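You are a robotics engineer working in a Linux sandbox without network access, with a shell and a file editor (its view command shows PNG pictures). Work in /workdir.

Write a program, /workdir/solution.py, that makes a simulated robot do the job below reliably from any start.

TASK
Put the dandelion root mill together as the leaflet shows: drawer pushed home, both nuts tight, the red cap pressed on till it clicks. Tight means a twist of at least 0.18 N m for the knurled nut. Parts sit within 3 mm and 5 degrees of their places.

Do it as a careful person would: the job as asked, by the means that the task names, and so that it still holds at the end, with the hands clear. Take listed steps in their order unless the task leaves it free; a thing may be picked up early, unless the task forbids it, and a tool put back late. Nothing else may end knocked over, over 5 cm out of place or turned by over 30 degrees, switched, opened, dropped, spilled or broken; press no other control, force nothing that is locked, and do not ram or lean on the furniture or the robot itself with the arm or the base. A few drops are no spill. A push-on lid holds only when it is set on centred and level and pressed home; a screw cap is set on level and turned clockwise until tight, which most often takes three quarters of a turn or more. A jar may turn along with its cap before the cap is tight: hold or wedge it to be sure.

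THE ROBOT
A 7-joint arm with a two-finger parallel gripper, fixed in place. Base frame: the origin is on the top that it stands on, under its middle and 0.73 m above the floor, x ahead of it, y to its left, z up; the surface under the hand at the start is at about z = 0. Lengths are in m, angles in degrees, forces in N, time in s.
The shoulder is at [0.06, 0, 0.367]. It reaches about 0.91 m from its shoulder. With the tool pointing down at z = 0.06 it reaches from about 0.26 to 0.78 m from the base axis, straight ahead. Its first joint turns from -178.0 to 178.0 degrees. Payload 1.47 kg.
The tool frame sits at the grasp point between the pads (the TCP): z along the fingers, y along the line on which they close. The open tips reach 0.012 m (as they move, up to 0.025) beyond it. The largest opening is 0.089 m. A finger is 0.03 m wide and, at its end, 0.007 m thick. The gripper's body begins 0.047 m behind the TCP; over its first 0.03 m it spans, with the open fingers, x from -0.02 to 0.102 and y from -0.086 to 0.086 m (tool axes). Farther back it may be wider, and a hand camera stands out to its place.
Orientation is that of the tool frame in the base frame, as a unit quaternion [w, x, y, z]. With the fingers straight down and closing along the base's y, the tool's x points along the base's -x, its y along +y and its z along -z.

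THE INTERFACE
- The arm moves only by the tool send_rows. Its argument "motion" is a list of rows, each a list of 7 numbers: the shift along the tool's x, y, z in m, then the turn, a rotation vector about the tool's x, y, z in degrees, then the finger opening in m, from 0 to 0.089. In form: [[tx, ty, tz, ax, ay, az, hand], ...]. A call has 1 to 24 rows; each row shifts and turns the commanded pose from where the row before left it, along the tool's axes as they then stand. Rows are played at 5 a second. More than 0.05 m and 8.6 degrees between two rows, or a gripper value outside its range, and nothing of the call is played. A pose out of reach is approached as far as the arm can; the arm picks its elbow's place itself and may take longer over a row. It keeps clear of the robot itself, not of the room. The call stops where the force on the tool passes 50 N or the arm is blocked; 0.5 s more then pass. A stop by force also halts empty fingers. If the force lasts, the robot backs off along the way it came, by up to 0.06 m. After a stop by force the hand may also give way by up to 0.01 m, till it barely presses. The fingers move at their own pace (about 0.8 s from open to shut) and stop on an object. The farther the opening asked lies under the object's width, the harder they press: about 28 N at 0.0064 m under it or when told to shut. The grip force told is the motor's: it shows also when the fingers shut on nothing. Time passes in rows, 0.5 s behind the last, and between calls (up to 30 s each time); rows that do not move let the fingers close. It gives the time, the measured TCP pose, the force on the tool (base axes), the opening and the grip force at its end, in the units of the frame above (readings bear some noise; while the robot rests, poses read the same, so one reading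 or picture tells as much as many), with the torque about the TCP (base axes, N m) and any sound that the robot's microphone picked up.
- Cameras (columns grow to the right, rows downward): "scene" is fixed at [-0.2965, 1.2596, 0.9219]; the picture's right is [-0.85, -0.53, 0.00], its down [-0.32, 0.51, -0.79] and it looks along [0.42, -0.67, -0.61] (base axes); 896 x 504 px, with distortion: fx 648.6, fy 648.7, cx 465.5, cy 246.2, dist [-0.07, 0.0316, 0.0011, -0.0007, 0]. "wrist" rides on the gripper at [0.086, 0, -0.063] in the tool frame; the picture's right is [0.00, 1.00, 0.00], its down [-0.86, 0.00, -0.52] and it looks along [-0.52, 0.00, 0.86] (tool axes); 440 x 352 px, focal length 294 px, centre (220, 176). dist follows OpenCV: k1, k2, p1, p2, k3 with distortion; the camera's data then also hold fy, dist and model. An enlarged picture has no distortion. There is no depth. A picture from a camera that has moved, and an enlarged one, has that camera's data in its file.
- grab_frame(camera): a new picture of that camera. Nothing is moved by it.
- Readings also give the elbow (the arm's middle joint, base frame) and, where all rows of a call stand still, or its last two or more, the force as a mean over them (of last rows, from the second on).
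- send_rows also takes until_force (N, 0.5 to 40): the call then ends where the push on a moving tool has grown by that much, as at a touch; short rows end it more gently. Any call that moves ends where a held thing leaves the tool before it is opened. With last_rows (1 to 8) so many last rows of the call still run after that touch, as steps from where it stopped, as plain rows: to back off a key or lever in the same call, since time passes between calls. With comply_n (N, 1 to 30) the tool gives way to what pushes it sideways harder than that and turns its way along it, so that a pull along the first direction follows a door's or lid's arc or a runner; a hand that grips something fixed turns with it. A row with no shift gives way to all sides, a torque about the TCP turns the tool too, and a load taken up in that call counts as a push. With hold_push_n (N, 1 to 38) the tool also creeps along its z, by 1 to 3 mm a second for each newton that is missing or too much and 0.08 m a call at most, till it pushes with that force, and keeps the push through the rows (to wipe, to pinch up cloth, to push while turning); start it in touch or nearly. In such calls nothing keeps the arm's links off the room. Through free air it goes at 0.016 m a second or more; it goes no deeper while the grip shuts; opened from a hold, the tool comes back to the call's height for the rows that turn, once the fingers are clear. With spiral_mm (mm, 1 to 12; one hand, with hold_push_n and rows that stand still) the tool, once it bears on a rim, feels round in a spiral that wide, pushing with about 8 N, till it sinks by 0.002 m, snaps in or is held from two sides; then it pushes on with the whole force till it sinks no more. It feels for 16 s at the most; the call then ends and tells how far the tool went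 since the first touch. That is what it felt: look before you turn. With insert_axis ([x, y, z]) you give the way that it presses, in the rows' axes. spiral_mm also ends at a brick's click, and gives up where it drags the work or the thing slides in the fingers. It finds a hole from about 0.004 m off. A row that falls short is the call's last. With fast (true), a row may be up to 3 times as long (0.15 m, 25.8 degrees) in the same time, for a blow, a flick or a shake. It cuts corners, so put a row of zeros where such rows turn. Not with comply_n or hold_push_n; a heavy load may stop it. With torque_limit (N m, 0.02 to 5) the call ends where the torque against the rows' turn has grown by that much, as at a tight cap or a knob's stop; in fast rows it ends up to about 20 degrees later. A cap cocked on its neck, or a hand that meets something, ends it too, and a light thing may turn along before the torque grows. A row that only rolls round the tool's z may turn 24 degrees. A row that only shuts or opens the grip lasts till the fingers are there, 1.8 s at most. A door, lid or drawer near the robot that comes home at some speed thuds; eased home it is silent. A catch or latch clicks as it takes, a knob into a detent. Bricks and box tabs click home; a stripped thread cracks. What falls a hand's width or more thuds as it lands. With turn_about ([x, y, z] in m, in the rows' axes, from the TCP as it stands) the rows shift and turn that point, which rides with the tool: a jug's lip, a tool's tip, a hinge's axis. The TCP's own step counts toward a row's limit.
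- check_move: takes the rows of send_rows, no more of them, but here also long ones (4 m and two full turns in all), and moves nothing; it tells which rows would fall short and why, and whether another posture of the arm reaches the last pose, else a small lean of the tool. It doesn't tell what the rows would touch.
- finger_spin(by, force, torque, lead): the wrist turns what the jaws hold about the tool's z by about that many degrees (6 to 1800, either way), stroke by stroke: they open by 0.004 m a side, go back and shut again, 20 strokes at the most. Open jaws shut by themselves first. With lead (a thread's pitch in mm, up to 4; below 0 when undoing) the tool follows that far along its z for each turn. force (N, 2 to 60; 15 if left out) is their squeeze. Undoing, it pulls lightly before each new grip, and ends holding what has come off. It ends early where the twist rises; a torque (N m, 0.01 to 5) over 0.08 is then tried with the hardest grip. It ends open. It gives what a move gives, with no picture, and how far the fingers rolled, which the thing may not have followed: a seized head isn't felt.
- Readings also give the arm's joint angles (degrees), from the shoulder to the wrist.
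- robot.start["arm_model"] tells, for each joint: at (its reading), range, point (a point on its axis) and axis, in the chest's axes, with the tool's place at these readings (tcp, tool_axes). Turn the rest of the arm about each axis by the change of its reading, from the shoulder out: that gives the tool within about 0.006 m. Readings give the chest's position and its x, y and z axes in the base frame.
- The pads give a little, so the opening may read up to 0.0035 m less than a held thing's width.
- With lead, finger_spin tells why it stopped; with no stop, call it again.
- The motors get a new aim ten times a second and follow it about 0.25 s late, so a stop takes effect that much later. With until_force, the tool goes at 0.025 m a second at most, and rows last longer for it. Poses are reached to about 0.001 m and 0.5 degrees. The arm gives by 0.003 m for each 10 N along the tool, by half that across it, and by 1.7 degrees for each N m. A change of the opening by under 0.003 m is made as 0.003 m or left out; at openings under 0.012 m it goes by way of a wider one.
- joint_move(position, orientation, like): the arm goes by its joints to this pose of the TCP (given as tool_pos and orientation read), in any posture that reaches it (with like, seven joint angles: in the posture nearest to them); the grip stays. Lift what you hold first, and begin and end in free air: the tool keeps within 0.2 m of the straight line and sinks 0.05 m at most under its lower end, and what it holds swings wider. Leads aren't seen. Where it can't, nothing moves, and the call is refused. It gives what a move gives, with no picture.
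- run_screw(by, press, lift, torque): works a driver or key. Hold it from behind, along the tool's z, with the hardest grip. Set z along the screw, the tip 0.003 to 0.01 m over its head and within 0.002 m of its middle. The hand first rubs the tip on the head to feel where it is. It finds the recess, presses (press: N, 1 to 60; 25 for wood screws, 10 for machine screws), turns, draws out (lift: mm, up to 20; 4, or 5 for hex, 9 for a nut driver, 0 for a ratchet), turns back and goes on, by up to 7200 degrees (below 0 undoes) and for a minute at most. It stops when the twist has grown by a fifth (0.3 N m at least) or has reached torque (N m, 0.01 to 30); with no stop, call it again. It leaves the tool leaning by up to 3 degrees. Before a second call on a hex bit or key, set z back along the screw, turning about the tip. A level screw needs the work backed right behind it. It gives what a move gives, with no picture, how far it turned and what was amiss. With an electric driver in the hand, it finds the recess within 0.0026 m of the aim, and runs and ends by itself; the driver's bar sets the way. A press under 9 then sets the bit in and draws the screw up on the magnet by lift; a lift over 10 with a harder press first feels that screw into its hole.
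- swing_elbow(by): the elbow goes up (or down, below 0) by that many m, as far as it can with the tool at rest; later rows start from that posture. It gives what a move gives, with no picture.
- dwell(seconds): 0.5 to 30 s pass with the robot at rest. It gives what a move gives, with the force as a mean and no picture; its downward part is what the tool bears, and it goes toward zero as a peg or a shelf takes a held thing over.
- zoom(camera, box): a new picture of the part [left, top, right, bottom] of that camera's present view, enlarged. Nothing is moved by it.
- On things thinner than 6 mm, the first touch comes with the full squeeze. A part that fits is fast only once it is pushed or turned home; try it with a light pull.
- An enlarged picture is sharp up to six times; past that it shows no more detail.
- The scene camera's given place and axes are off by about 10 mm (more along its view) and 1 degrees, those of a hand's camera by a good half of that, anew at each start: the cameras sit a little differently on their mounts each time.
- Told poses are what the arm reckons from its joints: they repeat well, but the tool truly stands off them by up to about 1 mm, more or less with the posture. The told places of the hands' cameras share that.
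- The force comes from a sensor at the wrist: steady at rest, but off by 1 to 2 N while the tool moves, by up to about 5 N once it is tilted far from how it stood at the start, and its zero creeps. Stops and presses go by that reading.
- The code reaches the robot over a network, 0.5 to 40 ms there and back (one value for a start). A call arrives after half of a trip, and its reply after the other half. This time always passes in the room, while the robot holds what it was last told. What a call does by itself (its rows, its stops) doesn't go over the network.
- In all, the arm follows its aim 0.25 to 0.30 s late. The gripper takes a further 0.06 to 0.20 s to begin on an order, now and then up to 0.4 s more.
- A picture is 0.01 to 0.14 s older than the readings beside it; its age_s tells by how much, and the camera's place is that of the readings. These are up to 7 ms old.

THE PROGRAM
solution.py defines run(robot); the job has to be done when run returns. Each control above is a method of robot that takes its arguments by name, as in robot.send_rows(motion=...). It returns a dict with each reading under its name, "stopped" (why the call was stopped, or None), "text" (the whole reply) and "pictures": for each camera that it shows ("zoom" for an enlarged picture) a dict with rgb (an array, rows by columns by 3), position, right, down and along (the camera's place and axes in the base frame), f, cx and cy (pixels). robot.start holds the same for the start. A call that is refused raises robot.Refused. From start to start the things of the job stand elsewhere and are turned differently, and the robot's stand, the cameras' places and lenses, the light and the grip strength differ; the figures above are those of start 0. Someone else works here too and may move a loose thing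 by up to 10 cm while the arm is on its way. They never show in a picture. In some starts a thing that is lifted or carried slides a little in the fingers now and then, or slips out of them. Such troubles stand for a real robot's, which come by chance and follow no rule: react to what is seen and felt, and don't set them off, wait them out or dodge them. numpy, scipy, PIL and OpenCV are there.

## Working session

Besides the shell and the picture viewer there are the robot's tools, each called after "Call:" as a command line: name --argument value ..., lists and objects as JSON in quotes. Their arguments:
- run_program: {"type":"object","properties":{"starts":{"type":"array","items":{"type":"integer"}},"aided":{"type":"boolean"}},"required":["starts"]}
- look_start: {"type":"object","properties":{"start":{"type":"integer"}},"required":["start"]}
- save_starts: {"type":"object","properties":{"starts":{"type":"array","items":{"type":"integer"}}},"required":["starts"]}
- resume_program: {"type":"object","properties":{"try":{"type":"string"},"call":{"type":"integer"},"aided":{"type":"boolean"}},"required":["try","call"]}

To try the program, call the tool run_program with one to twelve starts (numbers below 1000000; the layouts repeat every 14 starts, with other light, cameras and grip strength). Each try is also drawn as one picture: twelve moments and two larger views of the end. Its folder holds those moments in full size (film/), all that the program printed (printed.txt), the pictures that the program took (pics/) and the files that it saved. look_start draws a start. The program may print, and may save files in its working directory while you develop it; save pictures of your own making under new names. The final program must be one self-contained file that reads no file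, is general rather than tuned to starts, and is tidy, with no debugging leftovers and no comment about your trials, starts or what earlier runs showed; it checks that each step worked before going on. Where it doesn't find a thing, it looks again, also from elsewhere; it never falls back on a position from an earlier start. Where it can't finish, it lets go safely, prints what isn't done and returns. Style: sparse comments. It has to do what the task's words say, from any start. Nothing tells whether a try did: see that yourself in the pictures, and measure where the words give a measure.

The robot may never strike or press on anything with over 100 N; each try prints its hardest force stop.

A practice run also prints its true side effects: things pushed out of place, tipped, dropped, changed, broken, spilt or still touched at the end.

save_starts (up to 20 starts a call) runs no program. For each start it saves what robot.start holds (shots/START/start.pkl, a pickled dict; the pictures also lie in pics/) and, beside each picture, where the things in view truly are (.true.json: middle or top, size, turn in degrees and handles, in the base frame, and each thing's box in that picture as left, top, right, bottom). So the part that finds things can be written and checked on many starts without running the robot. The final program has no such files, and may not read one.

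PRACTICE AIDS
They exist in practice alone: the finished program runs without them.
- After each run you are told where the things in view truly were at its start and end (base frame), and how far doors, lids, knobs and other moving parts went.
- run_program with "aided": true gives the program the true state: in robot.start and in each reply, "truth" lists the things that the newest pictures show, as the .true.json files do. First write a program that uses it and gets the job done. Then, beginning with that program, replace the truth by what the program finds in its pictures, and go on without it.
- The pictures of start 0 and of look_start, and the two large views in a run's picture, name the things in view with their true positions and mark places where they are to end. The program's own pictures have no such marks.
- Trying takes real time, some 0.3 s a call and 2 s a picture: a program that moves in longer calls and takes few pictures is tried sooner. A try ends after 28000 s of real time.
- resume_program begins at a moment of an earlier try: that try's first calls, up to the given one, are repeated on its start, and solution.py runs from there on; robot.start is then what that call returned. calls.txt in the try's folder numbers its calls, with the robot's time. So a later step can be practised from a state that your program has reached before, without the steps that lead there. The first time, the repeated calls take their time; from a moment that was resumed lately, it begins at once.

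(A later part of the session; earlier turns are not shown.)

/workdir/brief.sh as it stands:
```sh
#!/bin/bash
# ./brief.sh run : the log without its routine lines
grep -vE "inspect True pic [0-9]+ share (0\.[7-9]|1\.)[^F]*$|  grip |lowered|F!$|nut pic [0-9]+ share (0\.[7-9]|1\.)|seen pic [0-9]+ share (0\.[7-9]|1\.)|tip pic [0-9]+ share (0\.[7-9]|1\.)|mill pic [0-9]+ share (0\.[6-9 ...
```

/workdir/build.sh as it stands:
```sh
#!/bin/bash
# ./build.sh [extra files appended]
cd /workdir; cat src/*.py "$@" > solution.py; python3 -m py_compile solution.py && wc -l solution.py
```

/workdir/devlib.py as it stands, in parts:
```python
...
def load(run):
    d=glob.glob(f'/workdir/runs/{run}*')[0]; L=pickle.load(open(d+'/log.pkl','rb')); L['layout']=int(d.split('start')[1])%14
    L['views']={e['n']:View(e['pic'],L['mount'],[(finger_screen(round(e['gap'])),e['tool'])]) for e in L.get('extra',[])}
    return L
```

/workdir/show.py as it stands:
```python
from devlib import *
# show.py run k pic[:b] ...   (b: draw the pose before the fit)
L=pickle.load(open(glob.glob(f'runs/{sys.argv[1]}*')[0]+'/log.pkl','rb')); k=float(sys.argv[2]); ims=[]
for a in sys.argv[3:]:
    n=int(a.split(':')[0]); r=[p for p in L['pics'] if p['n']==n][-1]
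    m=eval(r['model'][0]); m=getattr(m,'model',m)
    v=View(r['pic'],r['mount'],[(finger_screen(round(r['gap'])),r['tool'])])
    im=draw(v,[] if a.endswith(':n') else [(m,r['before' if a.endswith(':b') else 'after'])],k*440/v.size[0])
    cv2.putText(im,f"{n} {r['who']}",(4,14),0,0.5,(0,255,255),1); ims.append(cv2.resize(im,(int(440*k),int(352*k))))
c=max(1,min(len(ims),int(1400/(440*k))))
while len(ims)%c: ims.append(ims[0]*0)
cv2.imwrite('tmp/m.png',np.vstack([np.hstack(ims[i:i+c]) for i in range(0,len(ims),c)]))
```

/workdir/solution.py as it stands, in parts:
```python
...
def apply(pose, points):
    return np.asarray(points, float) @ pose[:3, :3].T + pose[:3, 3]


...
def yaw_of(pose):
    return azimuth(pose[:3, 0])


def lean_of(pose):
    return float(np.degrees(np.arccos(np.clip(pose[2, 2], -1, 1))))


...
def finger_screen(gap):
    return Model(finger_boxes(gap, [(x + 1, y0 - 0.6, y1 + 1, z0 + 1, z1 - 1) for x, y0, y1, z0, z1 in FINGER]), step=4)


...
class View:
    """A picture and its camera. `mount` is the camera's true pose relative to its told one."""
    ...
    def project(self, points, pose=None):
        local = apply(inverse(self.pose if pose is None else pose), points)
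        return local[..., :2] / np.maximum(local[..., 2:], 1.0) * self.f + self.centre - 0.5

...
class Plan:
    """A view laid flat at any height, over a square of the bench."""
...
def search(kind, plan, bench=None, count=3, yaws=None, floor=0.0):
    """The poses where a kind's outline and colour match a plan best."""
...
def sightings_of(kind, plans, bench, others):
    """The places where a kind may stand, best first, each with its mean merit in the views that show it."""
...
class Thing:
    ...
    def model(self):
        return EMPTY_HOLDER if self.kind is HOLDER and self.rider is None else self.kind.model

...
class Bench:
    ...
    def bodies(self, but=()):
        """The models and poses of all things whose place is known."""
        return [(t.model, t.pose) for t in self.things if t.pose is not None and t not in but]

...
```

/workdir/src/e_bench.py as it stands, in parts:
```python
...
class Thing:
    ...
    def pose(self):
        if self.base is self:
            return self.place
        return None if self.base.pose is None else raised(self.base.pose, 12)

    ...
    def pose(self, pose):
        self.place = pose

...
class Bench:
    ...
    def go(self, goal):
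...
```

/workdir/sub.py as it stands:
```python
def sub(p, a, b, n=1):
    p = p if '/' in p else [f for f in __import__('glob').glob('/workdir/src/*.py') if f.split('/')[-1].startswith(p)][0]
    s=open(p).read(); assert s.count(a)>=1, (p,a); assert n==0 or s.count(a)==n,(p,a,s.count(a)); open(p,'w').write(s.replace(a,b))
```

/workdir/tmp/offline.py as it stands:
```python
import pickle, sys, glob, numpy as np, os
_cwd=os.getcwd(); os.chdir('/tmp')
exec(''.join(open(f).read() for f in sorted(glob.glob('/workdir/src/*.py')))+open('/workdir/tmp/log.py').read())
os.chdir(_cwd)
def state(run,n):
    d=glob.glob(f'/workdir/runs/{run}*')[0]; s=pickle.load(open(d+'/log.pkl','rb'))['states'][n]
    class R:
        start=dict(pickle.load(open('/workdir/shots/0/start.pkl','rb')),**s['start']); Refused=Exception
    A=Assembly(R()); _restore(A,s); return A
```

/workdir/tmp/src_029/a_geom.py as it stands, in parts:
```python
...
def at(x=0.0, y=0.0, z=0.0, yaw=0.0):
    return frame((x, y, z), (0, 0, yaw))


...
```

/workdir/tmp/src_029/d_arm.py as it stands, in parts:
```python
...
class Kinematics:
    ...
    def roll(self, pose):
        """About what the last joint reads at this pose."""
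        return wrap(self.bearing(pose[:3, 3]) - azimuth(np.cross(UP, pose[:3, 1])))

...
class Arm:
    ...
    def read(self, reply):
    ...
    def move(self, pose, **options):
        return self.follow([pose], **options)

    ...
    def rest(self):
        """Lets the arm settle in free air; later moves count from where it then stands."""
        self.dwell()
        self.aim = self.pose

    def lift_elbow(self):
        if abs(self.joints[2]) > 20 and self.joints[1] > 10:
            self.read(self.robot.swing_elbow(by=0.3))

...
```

```bash
cd /workdir && cat > tmp/q1.py <<'E'
exec(open('/workdir/tmp/offline.py').read())
for run in sys.argv[1:]:
    d=glob.glob(f'/workdir/runs/{run}*')[0]; L=pickle.load(open(d+'/log.pkl','rb')); A=state(run,sorted(L['states'])[3])
    print(run,[(p['n'],round(A.arm.chain.roll(p['tool']))) for p in L['pics'] if p['who'] in('nut_height',)], [(n,round(A.arm.chain.roll(s['aim']))) for n,s in L['states'].items() if s['left'] in (5,6)][:3])
E
./py tmp/q1.py 031_start41 031_start36 031_start37 031_start38 031_start42 031_start43; grep -h "finger by" runs/031_start{36,37,38,39,40,42,43}/log.txt | awk '{print $1,$3,$6,$(NF-3),$NF, ($0~/TIGHT/)?"T":""}' | tr '\n' ';' | cut -c1-2500; grep -c "elbow finger" runs/0{2,3}*/log.txt | grep -v ":0"
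```

```text
031_start41 [(231, 180), (233, 180), (236, 144), (239, 1), (263, 178)] [(263, 178)]
031_start36 [(203, 5), (205, 5), (208, 150), (211, 89), (231, 177), (235, -12), (243, -30), (250, 109)] [(231, 177), (251, 109)]
031_start37 [(278, 6), (280, 6), (283, 150), (286, 38), (326, -3), (330, -5), (337, 40), (345, -4)] [(326, -3), (346, -4)]
031_start38 [(203, 180), (205, 180), (208, 144), (211, -6), (234, 178), (238, -2), (245, 99), (257, -33)] [(234, 178), (258, -33)]
031_start42 [(240, 177), (242, 177), (245, 142), (248, 21), (268, -180), (272, 16), (279, 22), (286, 19)] [(268, -180), (287, 19)]
031_start43 [(207, 5), (209, 5), (212, 148), (215, 43), (239, 176), (243, 139), (250, 32), (258, 173)] [(239, 176), (259, 173)]
201 by=720.0 169.9] 720.0 6 ;206 by=864.0 167.3] 864.0 6 ;209 by=300.3 167.] 300.0 3 ;229 by=720.0 169.5] 720.0 5 ;232 by=900.0 166.9] 900.0 6 ;233 by=900.0 165.2] strokes: TIGHT T;240 by=900.0 166.2] about m ;241 by=900.0 166.1] strokes: TIGHT T;248 by=900.0 164.5] strokes: TIGHT T;276 by=720.0 171.] 720.0 6 ;281 by=864.0 168.9] 864.0 6 ;284 by=248.5 167.9] 248.0 3 ;324 by=720.0 169.7] 720.0 6 ;327 by=900.0 166.7] 900.0 7 ;328 by=900.0 165.2] strokes: TIGHT T;335 by=900.0 166.3] strokes: TIGHT T;343 by=900.0 164.6] strokes: TIGHT T;201 by=720.0 169.7] 720.0 5 ;206 by=864.0 167.] 864.0 6 ;209 by=390.2 165.] 390.0 4 ;232 by=720.0 170] 720.0 5 ;235 by=900.0 168.2] 900.0 6 ;236 by=900.0 165.3] strokes: TIGHT T;243 by=900.0 164.2] strokes: TIGHT T;250 by=900.0 161.6] 668.0 8 ;255 by=900.0 164.6] strokes: TIGHT T;203 by=720.0 170.3] 720.0 6 ;208 by=864.0 167.7] 864.0 6 ;211 by=251.5 166.6] 252.0 3 ;249 by=720.0 168.7] 720.0 6 ;252 by=900.0 165.5] 900.0 7 ;253 by=900.0 162.6] strokes: TIGHT T;260 by=900.0 164.7] about m ;261 by=900.0 164.5] strokes: TIGHT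 T;268 by=900.0 165.4] strokes: TIGHT T;213 by=720.0 169.1] 720.0 6 ;218 by=864.0 166.1] 864.0 6 ;221 by=512.6 163.7] 513.0 4 ;241 by=720.0 171.] 720.0 5 ;244 by=900.0 169.1] 880.0 6 ;245 by=900.0 166.5] strokes: TIGHT T;252 by=900.0 164.4] strokes: TIGHT T;260 by=900.0 165.8] strokes: TIGHT T;238 by=720.0 169.5] 720.0 5 ;243 by=864.0 166.6] 864.0 6 ;246 by=238.9 165.8] 239.0 3 ;266 by=720.0 169.8] 720.0 5 ;269 by=900.0 167.] 880.0 6 ;270 by=900.0 163.8] strokes: TIGHT T;277 by=900.0 163.5] strokes: TIGHT T;284 by=900.0 162.6] strokes: TIGHT T;205 by=720.0 170.5] 720.0 6 ;210 by=864.0 167.8] 864.0 6 ;213 by=433.9 165.7] 434.0 4 ;237 by=720.0 170.1] 720.0 5 ;240 by=900.0 168.8] 900.0 6 ;241 by=900.0 168.3] strokes: TIGHT T;248 by=900.0 165.2] strokes: TIGHT T;256 by=900.0 168.2] strokes: TIGHT T;
runs/021_start20/log.txt:4
runs/024_start31/log.txt:1
runs/025_start34/log.txt:3
runs/031_start41/log.txt:1
```

```bash
cd /workdir && cat > tmp/e4.py <<'E'
from sub import sub
sub('d','''        """Screws down what stands between the fingers; tells whether the twist rose to the torque."""
        self.read(self.robot.finger_spin(by=float(by), force=15, torque=torque, lead=float(np.sign(by))))
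        self.aim, self.opening = self.pose, self.gap
        return "rose to the torque" in self.text
''','''        """Screws down what stands between the fingers; tells whether the twist rose to the torque."""
        self.read(self.robot.finger_spin(by=float(by), force=15, torque=torque, lead=float(np.sign(by))))
        self.aim, self.opening, tight = self.pose, self.gap, "rose to the torque" in self.text
        # A stroke may end with the wrist at its stop.
        if abs(self.joints[6]) > 130:
            self.move(self.aim @ at(yaw=-70 * np.sign(self.joints[6])), turn=12)
            self.rest()
        return tight
''')
sub('e','''            self.go(high)
            arm.lift_elbow()
''','''            try:
                self.go(high)
            except Trouble:
                if arm.stopped or arm.pose[2, 3] < 280:
                    raise
            arm.lift_elbow()
''')
E
./py tmp/e4.py; ./brief.sh 031_start45 170 | grep -v "finger by\|mill pic" | head -70; ./brief.sh 031_start37 170 | grep -v "finger by\|mill pic" | head -30
```

```text
0 == finding the mill (t=0 real=0)
2 elbow send_rows [101.2 -12.8 -86.5 114.6 -13.8 66.9 -109.4]
18 mill [418.9 372.6 0] 0.4 mount [-1.2 -2.8 0.6] [0.1 0.6 -0.3]
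18 == finding the parts (t=54 real=156)
18 find
53 found
53 == the drawer in its slot (t=79 real=307)
63 grip [-19.1 -1.4 58.5] gap 10.8 q [19.1 -46.5]
65 send_r24 m=[-127.4 -13.5 121.4] F=[-0.5 -0.6 -0.2] Tz=0.01 g=4.0 stopped in row 5: the held thing left the tool; the commanded pose is now the measured one
65 TROUBLE the arm didn't get where it was sent (stopped in row 5: the held thing left the tool; the commanded pose is now the measured one)
65 recover
66 == the drawer in its slot (t=131 real=341)
66 find
73 found ('drawer', 0, '[-123.2 -5. 0.4] yaw 108.6 lean 0.0')
82 TROUBLE the drawer wasn't gripped
82 recover
85 == the drawer in its slot (t=153 real=359)
89 inspect False pic 89 share 0.21 [0 0 0] [0 0 0] 
89 find
96 found ('drawer', 0, '[-132.7 51.2 1.2] yaw 109.3 lean 0.0')
104 grip [-20.2 -1.4 58.1] gap 11.2 q [2. -44.4]
108 hold True pic 108 share 0.92 [-20.1 -1.1 59.] turn [-0.4 1.7 -0.4] gap 10.8 q [-18. 33.6]
116 == the drawer pushed home (t=198 real=402)
123 send_r14 until=15.6 m=[0.6 -92.4 47.6] F=[-2.4 -13.9 4.4] Tz=0.03 g=0.0 
124 dwell m=[0.6 -92.4 47.6] F=[-2.3 -13.9 4.1] Tz=0.03 g=0.0 
126 == the ring burr (t=218 real=418)
134 grip [0.1 0 34.2] gap 40.0 q [-7.8 11.6]
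147 == the spindle (t=248 real=446)
155 grip [-0.2 0 103.5] gap 10.0 q [-6.8 30.1]
159 hold True pic 159 share 0.81 [1.2 -1.7 103.3] turn [-0.1 1. -0.1] gap 10.0 q [8.4 -42.2]
170 == the hopper (t=284 real=478)
178 grip [-0.2 0 55.7] gap 59.6 q [1.6 11.8]
194 == the bridge (t=329 real=524)
202 grip [-0.3 0 27.6] gap 22.0 q [-6.6 33.2]
218 == the left nut (t=371 real=573)
226 grip [-0.5 0 30.3] gap 26.0 q [-0.3 -4.1]
238 == the left nut run down (t=445 real=644)
246 == the right nut (t=525 real=725)
254 grip [-0.2 0 29.9] gap 25.6 q [4. 8.4]
266 == both nuts tight (t=591 real=785)
286 == the collar (t=877 real=1093)
295 grip [0.6 0 29.2] gap 19.6 q [3.8 -13.1]
310 == the crank (t=914 real=1126)
314 shift crank
322 send_r1 m=[-97.9 122.9 26.3] F=[-0.6 -1.8 4.3] Tz=0.05 g=14.0 
322 grip [34.3 0 27.] gap 14.0 q [-6.8 60.1]
323 put_aside
324 send_r14 m=[-161.3 69.9 86.5] F=[-0.2 -0.5 0.5] Tz=0.02 g=5.6 stopped in row 11: the held thing left the tool; the commanded pose is now the measured one
324 TROUBLE the arm didn't get where it was sent (stopped in row 11: the held thing left the tool; the commanded pose is now the measured one)
324 recover
325 == the crank (t=935 real=1140)
329 find
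336 found ('crank', 167, '[-112.4 129.2 0] yaw 39.0 lean 0.0')
340 inspect True pic 340 share 0.83 [0.1 -0.5 0] [0 0 0.1] FALL 167
344 grip [0 0 28.3] gap 22.0 q [5.6 29.5]
345 stand_up
356 find
363 found ('crank', 167, '[-149.2 82.7 0] yaw 68.2 lean 0.0')
367 inspect True pic 367 share 0.68 [-1.9 -0.1 0] [0 0 -0.2] FALL 167
371 grip [0.4 0 28.9] gap 22.0 q [1.2 -0.8]
372 stand_up
383 find
500 elbow send_rows [62.6 21.1 -62.8 102.7 24.5 67.4 105.8]
508 found ('crank', 90, '[-167.9 90.1 0] yaw -41.8 lean 0.0')
513 inspect True pic 513 share 0.66 [1. 0.1 0] [0 0 0.4] FALL 90
517 grip [-27. -77.8 27.8] gap 23.6 q [-4.6 99.9]
518 stand_up
530 find
538 found ('crank', 0, '[160.3 -123.7 0] yaw -70.8 lean 0.0')
546 grip [0.3 0 26.5] gap 22.0 q [-1.8 -85.2]
0 == finding the mill (t=0 real=0)
19 mill [370.9 321.7 0.3] 0.3 mount [-3.9 -8.4 -11.5] [0.2 0.4 -0.4]
19 == finding the parts (t=51 real=154)
19 find
93 elbow send_rows [135.6 -5.8 -70.8 126.8 -1.1 30.7 -10.7]
95 elbow send_rows [135.5 -5.9 -70.8 126.9 -1.1 30.7 -10.7]
100 elbow send_rows [132.5 -1.7 -66.8 115.7 -2. 64.6 -8.6]
115 found
115 == the drawer in its slot (t=153 real=381)
115 shift drawer
123 grip [0.5 87.6 47.1] gap 4.0 q [0.6 39.6]
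124 put_aside
140 grip [-19.2 -1.4 57.9] gap 11.2 q [-10.5 -31.7]
153 == the drawer pushed home (t=226 real=445)
164 == the ring burr (t=246 real=462)
173 grip [-0.5 0 34.2] gap 39.9 q [-6.8 -18.]
187 == the spindle (t=279 real=491)
195 grip [-0.2 0 103.8] gap 9.9 q [-4.1 18.7]
210 == the hopper (t=316 real=522)
218 grip [-0.8 0 55.8] gap 60.1 q [8.6 6.]
234 == the bridge (t=361 real=565)
242 grip [-0.3 0 27.] gap 22.1 q [-10.4 35.2]
258 == the left nut (t=403 real=619)
266 grip [0.4 0 30] gap 26.1 q [-0.5 22.9]
278 == the left nut run down (t=479 real=681)
286 == the right nut (t=560 real=753)
286 shift nut
294 grip [-4.6 0 29.9] gap 25.7 q [8.7 11.6]
295 put_aside
311 grip [-0.8 0 29.9] gap 25.7 q [10.9 8.2]
```

```bash
cd /workdir && ./build.sh tmp/log.py && ./py show.py 031_start45 1.0 340 367 513
```

```text
1947 solution.py
```

View /workdir/tmp/m.png

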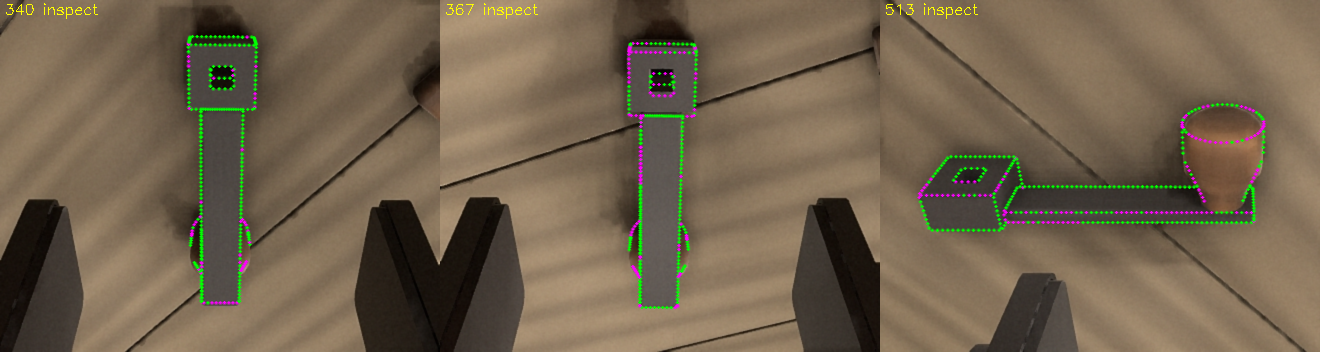

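Call:
run_program --starts '[46,47,48,49,50,51,52,53,54,55,56,57]'

```text
start 46: the program ran to its end; ended at 975 s after 393 calls; force stops 0; side effects: none; picture: runs/032_start46/film.png
truly, at the start (base frame, m): grounds drawer middle [0.354, 0.533, 0.024], turned 5.0 degrees; ring burr middle [0.637, 0.113, 0.011], turned 99.0 degrees; burr spindle middle [0.551, 0.416, 0.073], turned -5.0 degrees; mill hopper middle [0.225, 0.424, 0.023], turned 166.0 degrees; bearing bridge middle [0.54, 0.207, 0.01], turned -153.0 degrees; spacer collar middle [0.296, 0.159, 0.008], turned -76.0 degrees; mill crank middle [0.657, 0.357, 0.017], turned -55.0 degrees; knurled nut middle [0.444, 0.233, 0.008], turned 124.0 degrees; knurled nut middle [0.763, 0.243, 0.008], turned -100.0 degrees; spindle cap middle [0.422, 0.188, 0.009], turned -32.0 degrees
truly, at the end (base frame, m): grounds drawer middle [0.42, 0.353, 0.034], turned 0.0 degrees; ring burr middle [0.42, 0.372, 0.085], turned -180.0 degrees; burr spindle middle [0.42, 0.372, 0.127], turned 0.0 degrees; mill hopper middle [0.419, 0.373, 0.105], turned 147.0 degrees; bearing bridge middle [0.419, 0.372, 0.138], turned 180.0 degrees; spacer collar middle [0.42, 0.373, 0.156], turned -65.0 degrees; mill crank middle [0.46, 0.372, 0.179], turned 0.0 degrees; knurled nut middle [0.373, 0.372, 0.144], turned 148.0 degrees; knurled nut middle [0.467, 0.372, 0.144], turned -99.0 degrees; spindle cap middle [0.42, 0.372, 0.188], turned -16.0 degrees; spindle holder middle [0.551, 0.416, 0.01], turned -5.0 degrees; mill leaflet middle [0.707, 0.579, 0.133], turned 5.0 degrees
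the ring burr: the ring burr wasn't gripped
The mill is put together.

start 47: the program ran to its end; ended at 1341 s after 684 calls; force stops 0; side effects: none; picture: runs/032_start47/film.png
truly, at the start (base frame, m): grounds drawer middle [0.344, -0.14, 0.024], turned -20.0 degrees; ring burr middle [0.707, -0.331, 0.011], turned 6.0 degrees; burr spindle middle [0.73, -0.197, 0.073], turned -53.0 degrees; mill hopper middle [0.487, 0.059, 0.023], turned 35.0 degrees; bearing bridge middle [0.608, -0.325, 0.01], turned 33.0 degrees; spacer collar middle [0.336, 0.081, 0.008], turned 151.0 degrees; mill crank middle [0.534, -0.216, 0.017], turned -58.0 degrees; knurled nut middle [0.459, -0.091, 0.008], turned 116.0 degrees; knurled nut middle [0.488, -0.257, 0.008], turned 131.0 degrees; spindle cap middle [0.552, 0.156, 0.009], turned 58.0 degrees
truly, at the end (base frame, m): grounds drawer middle [0.583, -0.083, 0.034], turned -45.0 degrees; ring burr middle [0.595, -0.069, 0.085], turned 15.0 degrees; burr spindle middle [0.595, -0.069, 0.127], turned -45.0 degrees; mill hopper middle [0.595, -0.069, 0.105], turned 26.0 degrees; bearing bridge middle [0.595, -0.069, 0.138], turned -45.0 degrees; spacer collar middle [0.595, -0.068, 0.156], turned 113.0 degrees; mill crank middle [0.544, -0.177, 0.013], turned -39.0 degrees; knurled nut middle [0.562, -0.036, 0.143], turned -106.0 degrees; knurled nut middle [0.629, -0.102, 0.143], turned 101.0 degrees; spindle cap middle [0.552, 0.156, 0.009], turned 58.0 degrees; spindle holder middle [0.729, -0.197, 0.01], turned -53.0 degrees
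the crank: the arm didn't get where it was sent (stopped in row 5: the held thing left the tool; the commanded pose is now the measured one)
the crank: the crank wasn't found
the crank: the crank wasn't found
the crank: the crank wasn't found
Not done: the crank; the cap; the cap pressed on; the crank in line with the bridge

start 48: the program ran to its end; ended at 1101 s after 402 calls; force stops 0; side effects: none; picture: runs/032_start48/film.png
truly, at the start (base frame, m): grounds drawer middle [0.246, -0.108, 0.024], turned 11.0 degrees; ring burr middle [0.177, -0.567, 0.011], turned -63.0 degrees; burr spindle middle [0.377, -0.531, 0.073], turned -108.0 degrees; mill hopper middle [0.192, -0.406, 0.023], turned -84.0 degrees; bearing bridge middle [0.369, -0.634, 0.01], turned 162.0 degrees; spacer collar middle [0.506, -0.272, 0.008], turned 11.0 degrees; mill crank middle [0.111, -0.696, 0.017], turned -175.0 degrees; knurled nut middle [0.46, -0.613, 0.008], turned 178.0 degrees; knurled nut middle [0.257, -0.607, 0.008], turned 51.0 degrees; spindle cap middle [0.343, -0.22, 0.009], turned 84.0 degrees; spindle holder middle [0.377, -0.531, 0.01], turned -108.0 degrees
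truly, at the end (base frame, m): grounds drawer middle [0.353, -0.37, 0.034], turned -90.0 degrees; ring burr middle [0.372, -0.37, 0.085], turned -30.0 degrees; burr spindle middle [0.372, -0.37, 0.127], turned -180.0 degrees; mill hopper middle [0.372, -0.37, 0.105], turned -51.0 degrees; bearing bridge middle [0.372, -0.369, 0.138], turned 90.0 degrees; spacer collar middle [0.372, -0.37, 0.156], turned -8.0 degrees; mill crank middle [0.372, -0.41, 0.179], turned -90.0 degrees; knurled nut middle [0.372, -0.323, 0.144], turned -127.0 degrees; knurled nut middle [0.372, -0.417, 0.143], turned 33.0 degrees; spindle cap middle [0.372, -0.37, 0.188], turned 59.0 degrees; spindle holder middle [0.377, -0.53, 0.01], turned -108.0 degrees; mill leaflet middle [0.592, -0.638, 0.133], turned -92.0 degrees
the cap: the arm didn't get where it was sent (stopped in row 3: the held thing left the tool; the commanded pose is now the measured one)
The mill is put together.

start 49: the program ran to its end; ended at 1196 s after 532 calls; force stops 0; side effects: none; picture: runs/032_start49/film.png
truly, at the start (base frame, m): grounds drawer middle [0.062, 0.287, 0.024], turned -170.0 degrees; ring burr middle [0.349, 0.207, 0.011], turned 81.0 degrees; burr spindle middle [0.469, 0.366, 0.073], turned 0.0 degrees; mill hopper middle [0.149, 0.503, 0.023], turned -126.0 degrees; bearing bridge middle [0.456, 0.253, 0.01], turned -70.0 degrees; spacer collar middle [0.208, 0.276, 0.008], turned -87.0 degrees; mill crank middle [0.574, 0.273, 0.017], turned 108.0 degrees; knurled nut middle [0.342, 0.554, 0.008], turned -20.0 degrees; knurled nut middle [0.337, 0.138, 0.008], turned 110.0 degrees; spindle cap middle [0.271, 0.485, 0.009], turned 126.0 degrees
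truly, at the end (base frame, m): grounds drawer middle [0.32, 0.353, 0.034], turned 0.0 degrees; ring burr middle [0.32, 0.372, 0.085], turned 60.0 degrees; burr spindle middle [0.32, 0.372, 0.127], turned 89.0 degrees; mill hopper middle [0.321, 0.372, 0.105], turned -149.0 degrees; bearing bridge middle [0.319, 0.372, 0.138], turned 0.0 degrees; spacer collar middle [0.32, 0.372, 0.156], turned -17.0 degrees; mill crank middle [0.36, 0.371, 0.179], turned -1.0 degrees; knurled nut middle [0.367, 0.372, 0.143], turned -151.0 degrees; knurled nut middle [0.273, 0.372, 0.144], turned 39.0 degrees; spindle cap middle [0.32, 0.371, 0.188], turned 109.0 degrees; spindle holder middle [0.469, 0.366, 0.01], turned 0.0 degrees; mill leaflet middle [0.61, 0.591, 0.133], turned 0.0 degrees
the bridge: the arm didn't get where it was sent (stopped in row 8: the held thing left the tool; the commanded pose is now the measured one)
the left nut: the arm didn't get where it was sent (stopped in row 5: the held thing left the tool; the commanded pose is now the measured one)
the left nut: the arm didn't get where it was sent (stopped in row 4: the held thing left the tool; the commanded pose is now the measured one)
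the left nut: the arm didn't get where it was sent (stopped in row 6: the held thing left the tool; the commanded pose is now the measured one)
The mill is put together.

start 50: the program ran to its end; ended at 1017 s after 375 calls; force stops 0; side effects: none; picture: runs/032_start50/film.png
truly, at the start (base frame, m): grounds drawer middle [0.26, 0.197, 0.024], turned 49.0 degrees; ring burr middle [0.708, 0.286, 0.011], turned 110.0 degrees; burr spindle middle [0.592, 0.387, 0.073], turned -8.0 degrees; mill hopper middle [0.155, 0.322, 0.023], turned 87.0 degrees; bearing bridge middle [0.516, 0.122, 0.01], turned 40.0 degrees; spacer collar middle [0.2, 0.452, 0.008], turned 154.0 degrees; mill crank middle [0.733, 0.38, 0.017], turned -151.0 degrees; knurled nut middle [0.429, 0.177, 0.008], turned 67.0 degrees; knurled nut middle [0.645, 0.254, 0.008], turned 45.0 degrees; spindle cap middle [0.29, 0.41, 0.009], turned -101.0 degrees; flower sign middle [-0.025, 0.415, 0.038], turned 0.0 degrees; lettuce sign middle [-0.025, 0.359, 0.038], turned 0.0 degrees; leaf sign middle [-0.085, 0.415, 0.038], turned 0.0 degrees; root sign middle [-0.085, 0.359, 0.038], turned 0.0 degrees; sign holder middle [-0.055, 0.387, 0.01], turned 0.0 degrees
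truly, at the end (base frame, m): grounds drawer middle [0.421, 0.353, 0.034], turned 0.0 degrees; ring burr middle [0.42, 0.372, 0.085], turned 120.0 degrees; mill hopper middle [0.42, 0.371, 0.105], turned 53.0 degrees; bearing bridge middle [0.419, 0.372, 0.138], turned -1.0 degrees; spacer collar middle [0.42, 0.372, 0.156], turned 125.0 degrees; mill crank middle [0.46, 0.372, 0.18], turned 0.0 degrees; knurled nut middle [0.373, 0.372, 0.144], turned 104.0 degrees; knurled nut middle [0.467, 0.372, 0.143], turned 30.0 degrees; spindle cap middle [0.42, 0.372, 0.188], turned 148.0 degrees; spindle holder middle [0.592, 0.387, 0.01], turned -8.0 degrees; mill leaflet middle [0.718, 0.572, 0.133], turned 4.0 degrees
The mill is put together.

start 51: the program ran to its end; ended at 937 s after 372 calls; force stops 0; side effects: none; picture: runs/032_start51/film.png
truly, at the start (base frame, m): grounds drawer middle [0.226, 0.147, 0.024], turned -5.0 degrees; ring burr middle [0.44, 0.084, 0.011], turned -134.0 degrees; burr spindle middle [0.506, 0.32, 0.073], turned 14.0 degrees; mill hopper middle [0.207, 0.459, 0.023], turned 161.0 degrees; bearing bridge middle [0.616, 0.196, 0.01], turned 156.0 degrees; spacer collar middle [0.206, 0.278, 0.008], turned 143.0 degrees; mill crank middle [0.656, 0.393, 0.017], turned 9.0 degrees; knurled nut middle [0.507, 0.408, 0.008], turned -74.0 degrees; knurled nut middle [0.755, 0.27, 0.008], turned 158.0 degrees; spindle cap middle [0.054, 0.464, 0.009], turned -179.0 degrees; spindle holder middle [0.506, 0.32, 0.01], turned 14.0 degrees
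truly, at the end (base frame, m): grounds drawer middle [0.37, 0.303, 0.034], turned 0.0 degrees; ring burr middle [0.37, 0.322, 0.085], turned -120.0 degrees; burr spindle middle [0.37, 0.322, 0.127], turned 90.0 degrees; mill hopper middle [0.371, 0.322, 0.105], turned 137.0 degrees; bearing bridge middle [0.369, 0.322, 0.138], turned 180.0 degrees; spacer collar middle [0.369, 0.322, 0.156], turned 125.0 degrees; mill crank middle [0.41, 0.322, 0.179], turned 0.0 degrees; knurled nut middle [0.323, 0.322, 0.144], turned -19.0 degrees; knurled nut middle [0.417, 0.322, 0.143], turned 139.0 degrees; spindle cap middle [0.37, 0.322, 0.188], turned 136.0 degrees; spindle holder middle [0.506, 0.32, 0.01], turned 14.0 degrees; mill leaflet middle [0.645, 0.544, 0.133], turned 1.0 degrees
The mill is put together.

start 52: the program ran to its end; ended at 859 s after 365 calls; force stops 0; side effects: none; picture: runs/032_start52/film.png
truly, at the start (base frame, m): grounds drawer middle [0.227, 0.271, 0.024], turned 105.0 degrees; ring burr middle [0.491, 0.18, 0.011], turned 143.0 degrees; burr spindle middle [0.6, 0.393, 0.073], turned 16.0 degrees; mill hopper middle [0.24, 0.393, 0.023], turned 72.0 degrees; bearing bridge middle [0.713, 0.276, 0.01], turned -180.0 degrees; spacer collar middle [0.338, 0.207, 0.008], turned -161.0 degrees; mill crank middle [0.397, 0.525, 0.017], turned -123.0 degrees; knurled nut middle [0.565, 0.302, 0.008], turned 66.0 degrees; knurled nut middle [0.674, 0.109, 0.008], turned 155.0 degrees; spindle cap middle [0.397, 0.114, 0.009], turned -65.0 degrees
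truly, at the end (base frame, m): grounds drawer middle [0.421, 0.353, 0.034], turned 0.0 degrees; ring burr middle [0.42, 0.372, 0.085], turned -120.0 degrees; burr spindle middle [0.42, 0.372, 0.127], turned 89.0 degrees; mill hopper middle [0.42, 0.372, 0.105], turned 56.0 degrees; bearing bridge middle [0.42, 0.372, 0.138], turned 180.0 degrees; spacer collar middle [0.42, 0.372, 0.156], turned -150.0 degrees; mill crank middle [0.46, 0.372, 0.179], turned 0.0 degrees; knurled nut middle [0.373, 0.372, 0.144], turned 114.0 degrees; knurled nut middle [0.467, 0.372, 0.143], turned 151.0 degrees; spindle cap middle [0.42, 0.372, 0.188], turned -35.0 degrees; spindle holder middle [0.6, 0.393, 0.01], turned 16.0 degrees; mill leaflet middle [0.771, 0.588, 0.133], turned 4.0 degrees
the ring burr: the ring burr wasn't gripped
The mill is put together.

start 53: the program ran to its end; ended at 960 s after 401 calls; force stops 0; side effects: none; picture: runs/032_start53/film.png
truly, at the start (base frame, m): grounds drawer middle [0.149, 0.271, 0.024], turned 37.0 degrees; ring burr middle [0.493, 0.284, 0.011], turned -93.0 degrees; burr spindle middle [0.511, 0.366, 0.073], turned 13.0 degrees; mill hopper middle [0.212, 0.429, 0.023], turned -81.0 degrees; bearing bridge middle [0.437, 0.178, 0.01], turned -31.0 degrees; spacer collar middle [0.323, 0.248, 0.008], turned -126.0 degrees; mill crank middle [0.542, 0.063, 0.017], turned 74.0 degrees; knurled nut middle [0.719, 0.202, 0.008], turned 76.0 degrees; knurled nut middle [0.707, 0.334, 0.008], turned -82.0 degrees; spindle cap middle [0.348, 0.157, 0.009], turned 35.0 degrees; spindle holder middle [0.511, 0.366, 0.01], turned 13.0 degrees
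truly, at the end (base frame, m): grounds drawer middle [0.37, 0.353, 0.034], turned 0.0 degrees; ring burr middle [0.37, 0.372, 0.085], turned 0.0 degrees; burr spindle middle [0.37, 0.372, 0.127], turned 90.0 degrees; mill hopper middle [0.369, 0.371, 0.105], turned -107.0 degrees; bearing bridge middle [0.369, 0.372, 0.138], turned 0.0 degrees; spacer collar middle [0.37, 0.372, 0.156], turned -10.0 degrees; mill crank middle [0.41, 0.372, 0.179], turned 0.0 degrees; knurled nut middle [0.417, 0.372, 0.144], turned 77.0 degrees; knurled nut middle [0.323, 0.372, 0.144], turned -54.0 degrees; spindle cap middle [0.37, 0.372, 0.188], turned 47.0 degrees; spindle holder middle [0.51, 0.366, 0.01], turned 13.0 degrees; mill leaflet middle [0.654, 0.598, 0.133], turned 0.0 degrees
the drawer in its slot: the drawer wasn't gripped
The mill is put together.

start 54: the program ran to its end; ended at 976 s after 415 calls; force stops 0; side effects: none; picture: runs/032_start54/film.png
truly, at the start (base frame, m): grounds drawer middle [0.07, 0.446, 0.024], turned -109.0 degrees; ring burr middle [0.499, 0.216, 0.011], turned 161.0 degrees; burr spindle middle [0.451, 0.399, 0.073], turned 2.0 degrees; mill hopper middle [0.195, 0.409, 0.023], turned -12.0 degrees; bearing bridge middle [0.62, 0.213, 0.01], turned -36.0 degrees; spacer collar middle [0.329, 0.157, 0.008], turned 59.0 degrees; mill crank middle [0.559, 0.374, 0.017], turned 130.0 degrees; knurled nut middle [0.713, 0.344, 0.008], turned 156.0 degrees; knurled nut middle [0.343, 0.213, 0.008], turned 17.0 degrees; spindle cap middle [0.046, 0.286, 0.009], turned 92.0 degrees
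truly, at the end (base frame, m): grounds drawer middle [0.32, 0.353, 0.034], turned 0.0 degrees; ring burr middle [0.32, 0.372, 0.085], turned -179.0 degrees; burr spindle middle [0.32, 0.372, 0.127], turned 90.0 degrees; mill hopper middle [0.32, 0.371, 0.105], turned 24.0 degrees; bearing bridge middle [0.32, 0.373, 0.138], turned 0.0 degrees; spacer collar middle [0.32, 0.373, 0.156], turned 88.0 degrees; mill crank middle [0.36, 0.372, 0.179], turned 0.0 degrees; knurled nut middle [0.367, 0.372, 0.143], turned 124.0 degrees; knurled nut middle [0.273, 0.372, 0.144], turned 111.0 degrees; spindle cap middle [0.32, 0.372, 0.188], turned 73.0 degrees; spindle holder middle [0.451, 0.397, 0.01], turned 2.0 degrees; mill leaflet middle [0.635, 0.583, 0.133], turned 3.0 degrees
the drawer in its slot: the arm didn't get where it was sent (stopped in row 5: the held thing left the tool; the commanded pose is now the measured one)
The mill is put together.

start 55: the program ran to its end; ended at 1209 s after 584 calls; force stops 0; side effects: none; picture: runs/032_start55/film.png
truly, at the start (base frame, m): grounds drawer middle [0.202, 0.278, 0.024], turned 10.0 degrees; ring burr middle [0.515, 0.22, 0.011], turned -55.0 degrees; burr spindle middle [0.585, 0.355, 0.073], turned 6.0 degrees; mill hopper middle [0.105, 0.403, 0.023], turned 147.0 degrees; bearing bridge middle [0.794, 0.266, 0.01], turned -93.0 degrees; spacer collar middle [0.491, 0.122, 0.008], turned 95.0 degrees; mill crank middle [0.748, 0.401, 0.017], turned 139.0 degrees; knurled nut middle [0.647, 0.278, 0.008], turned -13.0 degrees; knurled nut middle [0.314, 0.219, 0.008], turned -118.0 degrees; spindle cap middle [0.053, 0.259, 0.009], turned -56.0 degrees
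truly, at the end (base frame, m): grounds drawer middle [0.42, 0.353, 0.034], turned 0.0 degrees; ring burr middle [0.42, 0.372, 0.085], turned -60.0 degrees; burr spindle middle [0.42, 0.372, 0.127], turned 91.0 degrees; mill hopper middle [0.419, 0.373, 0.105], turned 35.0 degrees; bearing bridge middle [0.419, 0.372, 0.138], turned 180.0 degrees; spacer collar middle [0.42, 0.371, 0.156], turned 122.0 degrees; mill crank middle [0.46, 0.372, 0.178], turned 1.0 degrees; knurled nut middle [0.467, 0.372, 0.143], turned -20.0 degrees; knurled nut middle [0.373, 0.372, 0.143], turned 46.0 degrees; spindle cap middle [0.42, 0.372, 0.188], turned -88.0 degrees; spindle holder middle [0.585, 0.355, 0.01], turned 6.0 degrees; mill leaflet middle [0.726, 0.592, 0.133], turned 0.0 degrees
the drawer in its slot: the arm didn't get where it was sent (stopped in row 3: the held thing left the tool; the commanded pose is now the measured one)
the hopper: the arm didn't get where it was sent (stopped in row 7: the held thing left the tool; the commanded pose is now the measured one)
the left nut: the arm didn't get where it was sent (stopped in row 7: the held thing left the tool; the commanded pose is now the measured one)
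The mill is put together.

start 56: the program ran to its end; ended at 1044 s after 404 calls; force stops 0; side effects: none; picture: runs/032_start56/film.png
truly, at the start (base frame, m): grounds drawer middle [0.23, 0.592, 0.024], turned 56.0 degrees; ring burr middle [0.293, 0.183, 0.011], turned 175.0 degrees; burr spindle middle [0.494, 0.381, 0.073], turned -105.0 degrees; mill hopper middle [0.486, 0.572, 0.023], turned -77.0 degrees; bearing bridge middle [0.397, 0.141, 0.01], turned -107.0 degrees; spacer collar middle [0.268, 0.701, 0.008], turned -103.0 degrees; mill crank middle [0.192, 0.335, 0.017], turned 146.0 degrees; knurled nut middle [0.203, 0.099, 0.008], turned -96.0 degrees; knurled nut middle [0.289, 0.113, 0.008], turned 96.0 degrees; spindle cap middle [0.356, 0.721, 0.009], turned 24.0 degrees; mill leaflet middle [0.55, 0.076, 0.133], turned -89.0 degrees; spindle holder middle [0.494, 0.381, 0.01], turned -105.0 degrees
truly, at the end (base frame, m): grounds drawer middle [0.353, 0.429, 0.034], turned -90.0 degrees; ring burr middle [0.372, 0.43, 0.085], turned -150.0 degrees; burr spindle middle [0.372, 0.43, 0.127], turned -90.0 degrees; mill hopper middle [0.372, 0.429, 0.105], turned -70.0 degrees; bearing bridge middle [0.372, 0.431, 0.138], turned -90.0 degrees; spacer collar middle [0.372, 0.43, 0.156], turned -122.0 degrees; mill crank middle [0.372, 0.39, 0.179], turned -90.0 degrees; knurled nut middle [0.372, 0.383, 0.144], turned -106.0 degrees; knurled nut middle [0.372, 0.477, 0.144], turned 144.0 degrees; spindle cap middle [0.372, 0.43, 0.188], turned 11.0 degrees; spindle holder middle [0.493, 0.38, 0.01], turned -105.0 degrees; mill leaflet middle [0.55, 0.076, 0.133], turned -89.0 degrees
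The mill is put together.

start 57: the program ran to its end; ended at 889 s after 348 calls; force stops 0; side effects: none; picture: runs/032_start57/film.png
truly, at the start (base frame, m): grounds drawer middle [0.369, 0.299, 0.024], turned -109.0 degrees; ring burr middle [0.697, -0.23, 0.011], turned 21.0 degrees; burr spindle middle [0.628, 0.07, 0.073], turned -40.0 degrees; mill hopper middle [0.337, 0.011, 0.023], turned -75.0 degrees; bearing bridge middle [0.711, -0.062, 0.01], turned -50.0 degrees; spacer collar middle [0.467, 0.17, 0.008], turned 42.0 degrees; mill crank middle [0.526, -0.263, 0.017], turned -32.0 degrees; knurled nut middle [0.38, -0.057, 0.008], turned -6.0 degrees; knurled nut middle [0.604, -0.358, 0.008], turned 124.0 degrees; spindle cap middle [0.423, -0.097, 0.009], turned 25.0 degrees; spindle holder middle [0.628, 0.07, 0.01], turned -40.0 degrees
truly, at the end (base frame, m): grounds drawer middle [0.511, -0.012, 0.034], turned -45.0 degrees; ring burr middle [0.525, 0.002, 0.085], turned 15.0 degrees; burr spindle middle [0.525, 0.002, 0.127], turned -45.0 degrees; mill hopper middle [0.524, 0.001, 0.105], turned -80.0 degrees; bearing bridge middle [0.524, 0.002, 0.138], turned -45.0 degrees; spacer collar middle [0.525, 0.002, 0.156], turned 12.0 degrees; mill crank middle [0.553, -0.027, 0.178], turned -45.0 degrees; knurled nut middle [0.491, 0.035, 0.144], turned 58.0 degrees; knurled nut middle [0.558, -0.032, 0.143], turned 126.0 degrees; spindle cap middle [0.525, 0.001, 0.188], turned 39.0 degrees; spindle holder middle [0.628, 0.07, 0.01], turned -40.0 degrees; mill leaflet middle [0.891, -0.054, 0.133], turned -45.0 degrees
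The mill is put together.
```

```bash
cd /workdir && wc -l solution.py && sed -n '/== the crank (/,$p' runs/032_start47/log.txt | grep -v elbow | cut -c1-170 | head -20; cat > tmp/c1.py <<'E'
exec(open('/workdir/tmp/offline.py').read())
from devlib import draw
L=pickle.load(open('runs/032_start47/log.pkl','rb')); ns=sorted(L['states']); n=[k for k in ns if L['states'][k]['left']==4][1]
A=state('032_start47',n); ex=[e for e in L['extra'] if e['n']>n][:4]; mount=L['mount']
plans=[Plan(v,v.eye,420) for v in (View(e['pic'],mount,[(finger_screen(0),e['tool'])]) for e in ex)]
others=A.fixtures+A.bodies(); T=np.array([544,-177,13.]); ims=[]
for kind in A.crank.kinds:
    s=sightings_of(kind,plans,A.colour,others)
    print(round(lean_of(kind.rest)),[(round(m,2),apply(p,kind.model.middle).round(),round(yaw_of(p))) for m,p in s[:2]],[[apply(g,kind.model.middle)[:2].round().tolist()+[round(yaw_of(g))] for g in search(kind,p,A.colour)[:1]] for p in plans])
for p in plans:
    c=p.view.project(T).astype(int); im=np.clip(p.view.image-20,0,255).astype(np.uint8)[:,:,::-1]
    im=np.pad(im,((200,200),(200,200),(0,0)))[c[1]+80:c[1]+320,c[0]+80:c[0]+320]
    if im.shape[:2]==(240,240): ims.append(cv2.resize(im,None,fx=1.6,fy=1.6,interpolation=cv2.INTER_CUBIC))
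cv2.imwrite('tmp/m.png',np.hstack(ims))
E
./py tmp/c1.py
```

```text
1947 solution.py
294 == the crank (t=809 real=1124)
299 tip pic 299 share 0.89 [-0.9 -0.1 65.9] yaw -0.2 lean 0.0
303 inspect True pic 303 share 0.87 [0.6 0.4 0.3] [0 0 0.1] 
307 grip [0 0 26.5] gap 22.1 q [7.9 45.4]
309 send_r12 m=[18.3 -90.8 154.3] F=[-0.5 -0.2 0.1] Tz=-0.01 g=13.9 stopped in row 5: the held thing left the tool; the commanded pose is now the measured one
309 TROUBLE the arm didn't get where it was sent (stopped in row 5: the held thing left the tool; the commanded pose is now the measured one)
309 recover
310 == the crank (t=830 real=1141)
315 tip pic 315 share 0.90 [-0.4 0.1 65.9] yaw 1.2 lean 0.0
315 find
434 found ('crank', 0, None)
434 TROUBLE the crank wasn't found
434 recover
435 == the crank (t=998 real=1638)
439 tip pic 439 share 0.88 [-0.4 0 65.8] yaw 0.0 lean 0.0
439 find
558 found ('crank', 0, None)
558 TROUBLE the crank wasn't found
558 recover
559 == the crank (t=1167 real=2179)
0 [] [[[536.0, -189.0, 140]], [[669.0, -53.0, 110]], [[471.0, 60.0, 110]], [[455.0, -165.0, 105]]]
90 [] [[[527.0, -93.0, 35]], [[660.0, -95.0, 35]], [[465.0, 15.0, 35]], [[461.0, -162.0, 15]]]
90 [] [[[503.0, -108.0, -150]], [[636.0, -110.0, -150]], [[438.0, 3.0, -155]], [[506.0, -180.0, 170]]]
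167 [] [[[485.0, -27.0, 120]], [[618.0, -29.0, 120]], [[468.0, 3.0, 120]], [[509.0, -213.0, 85]]]
```

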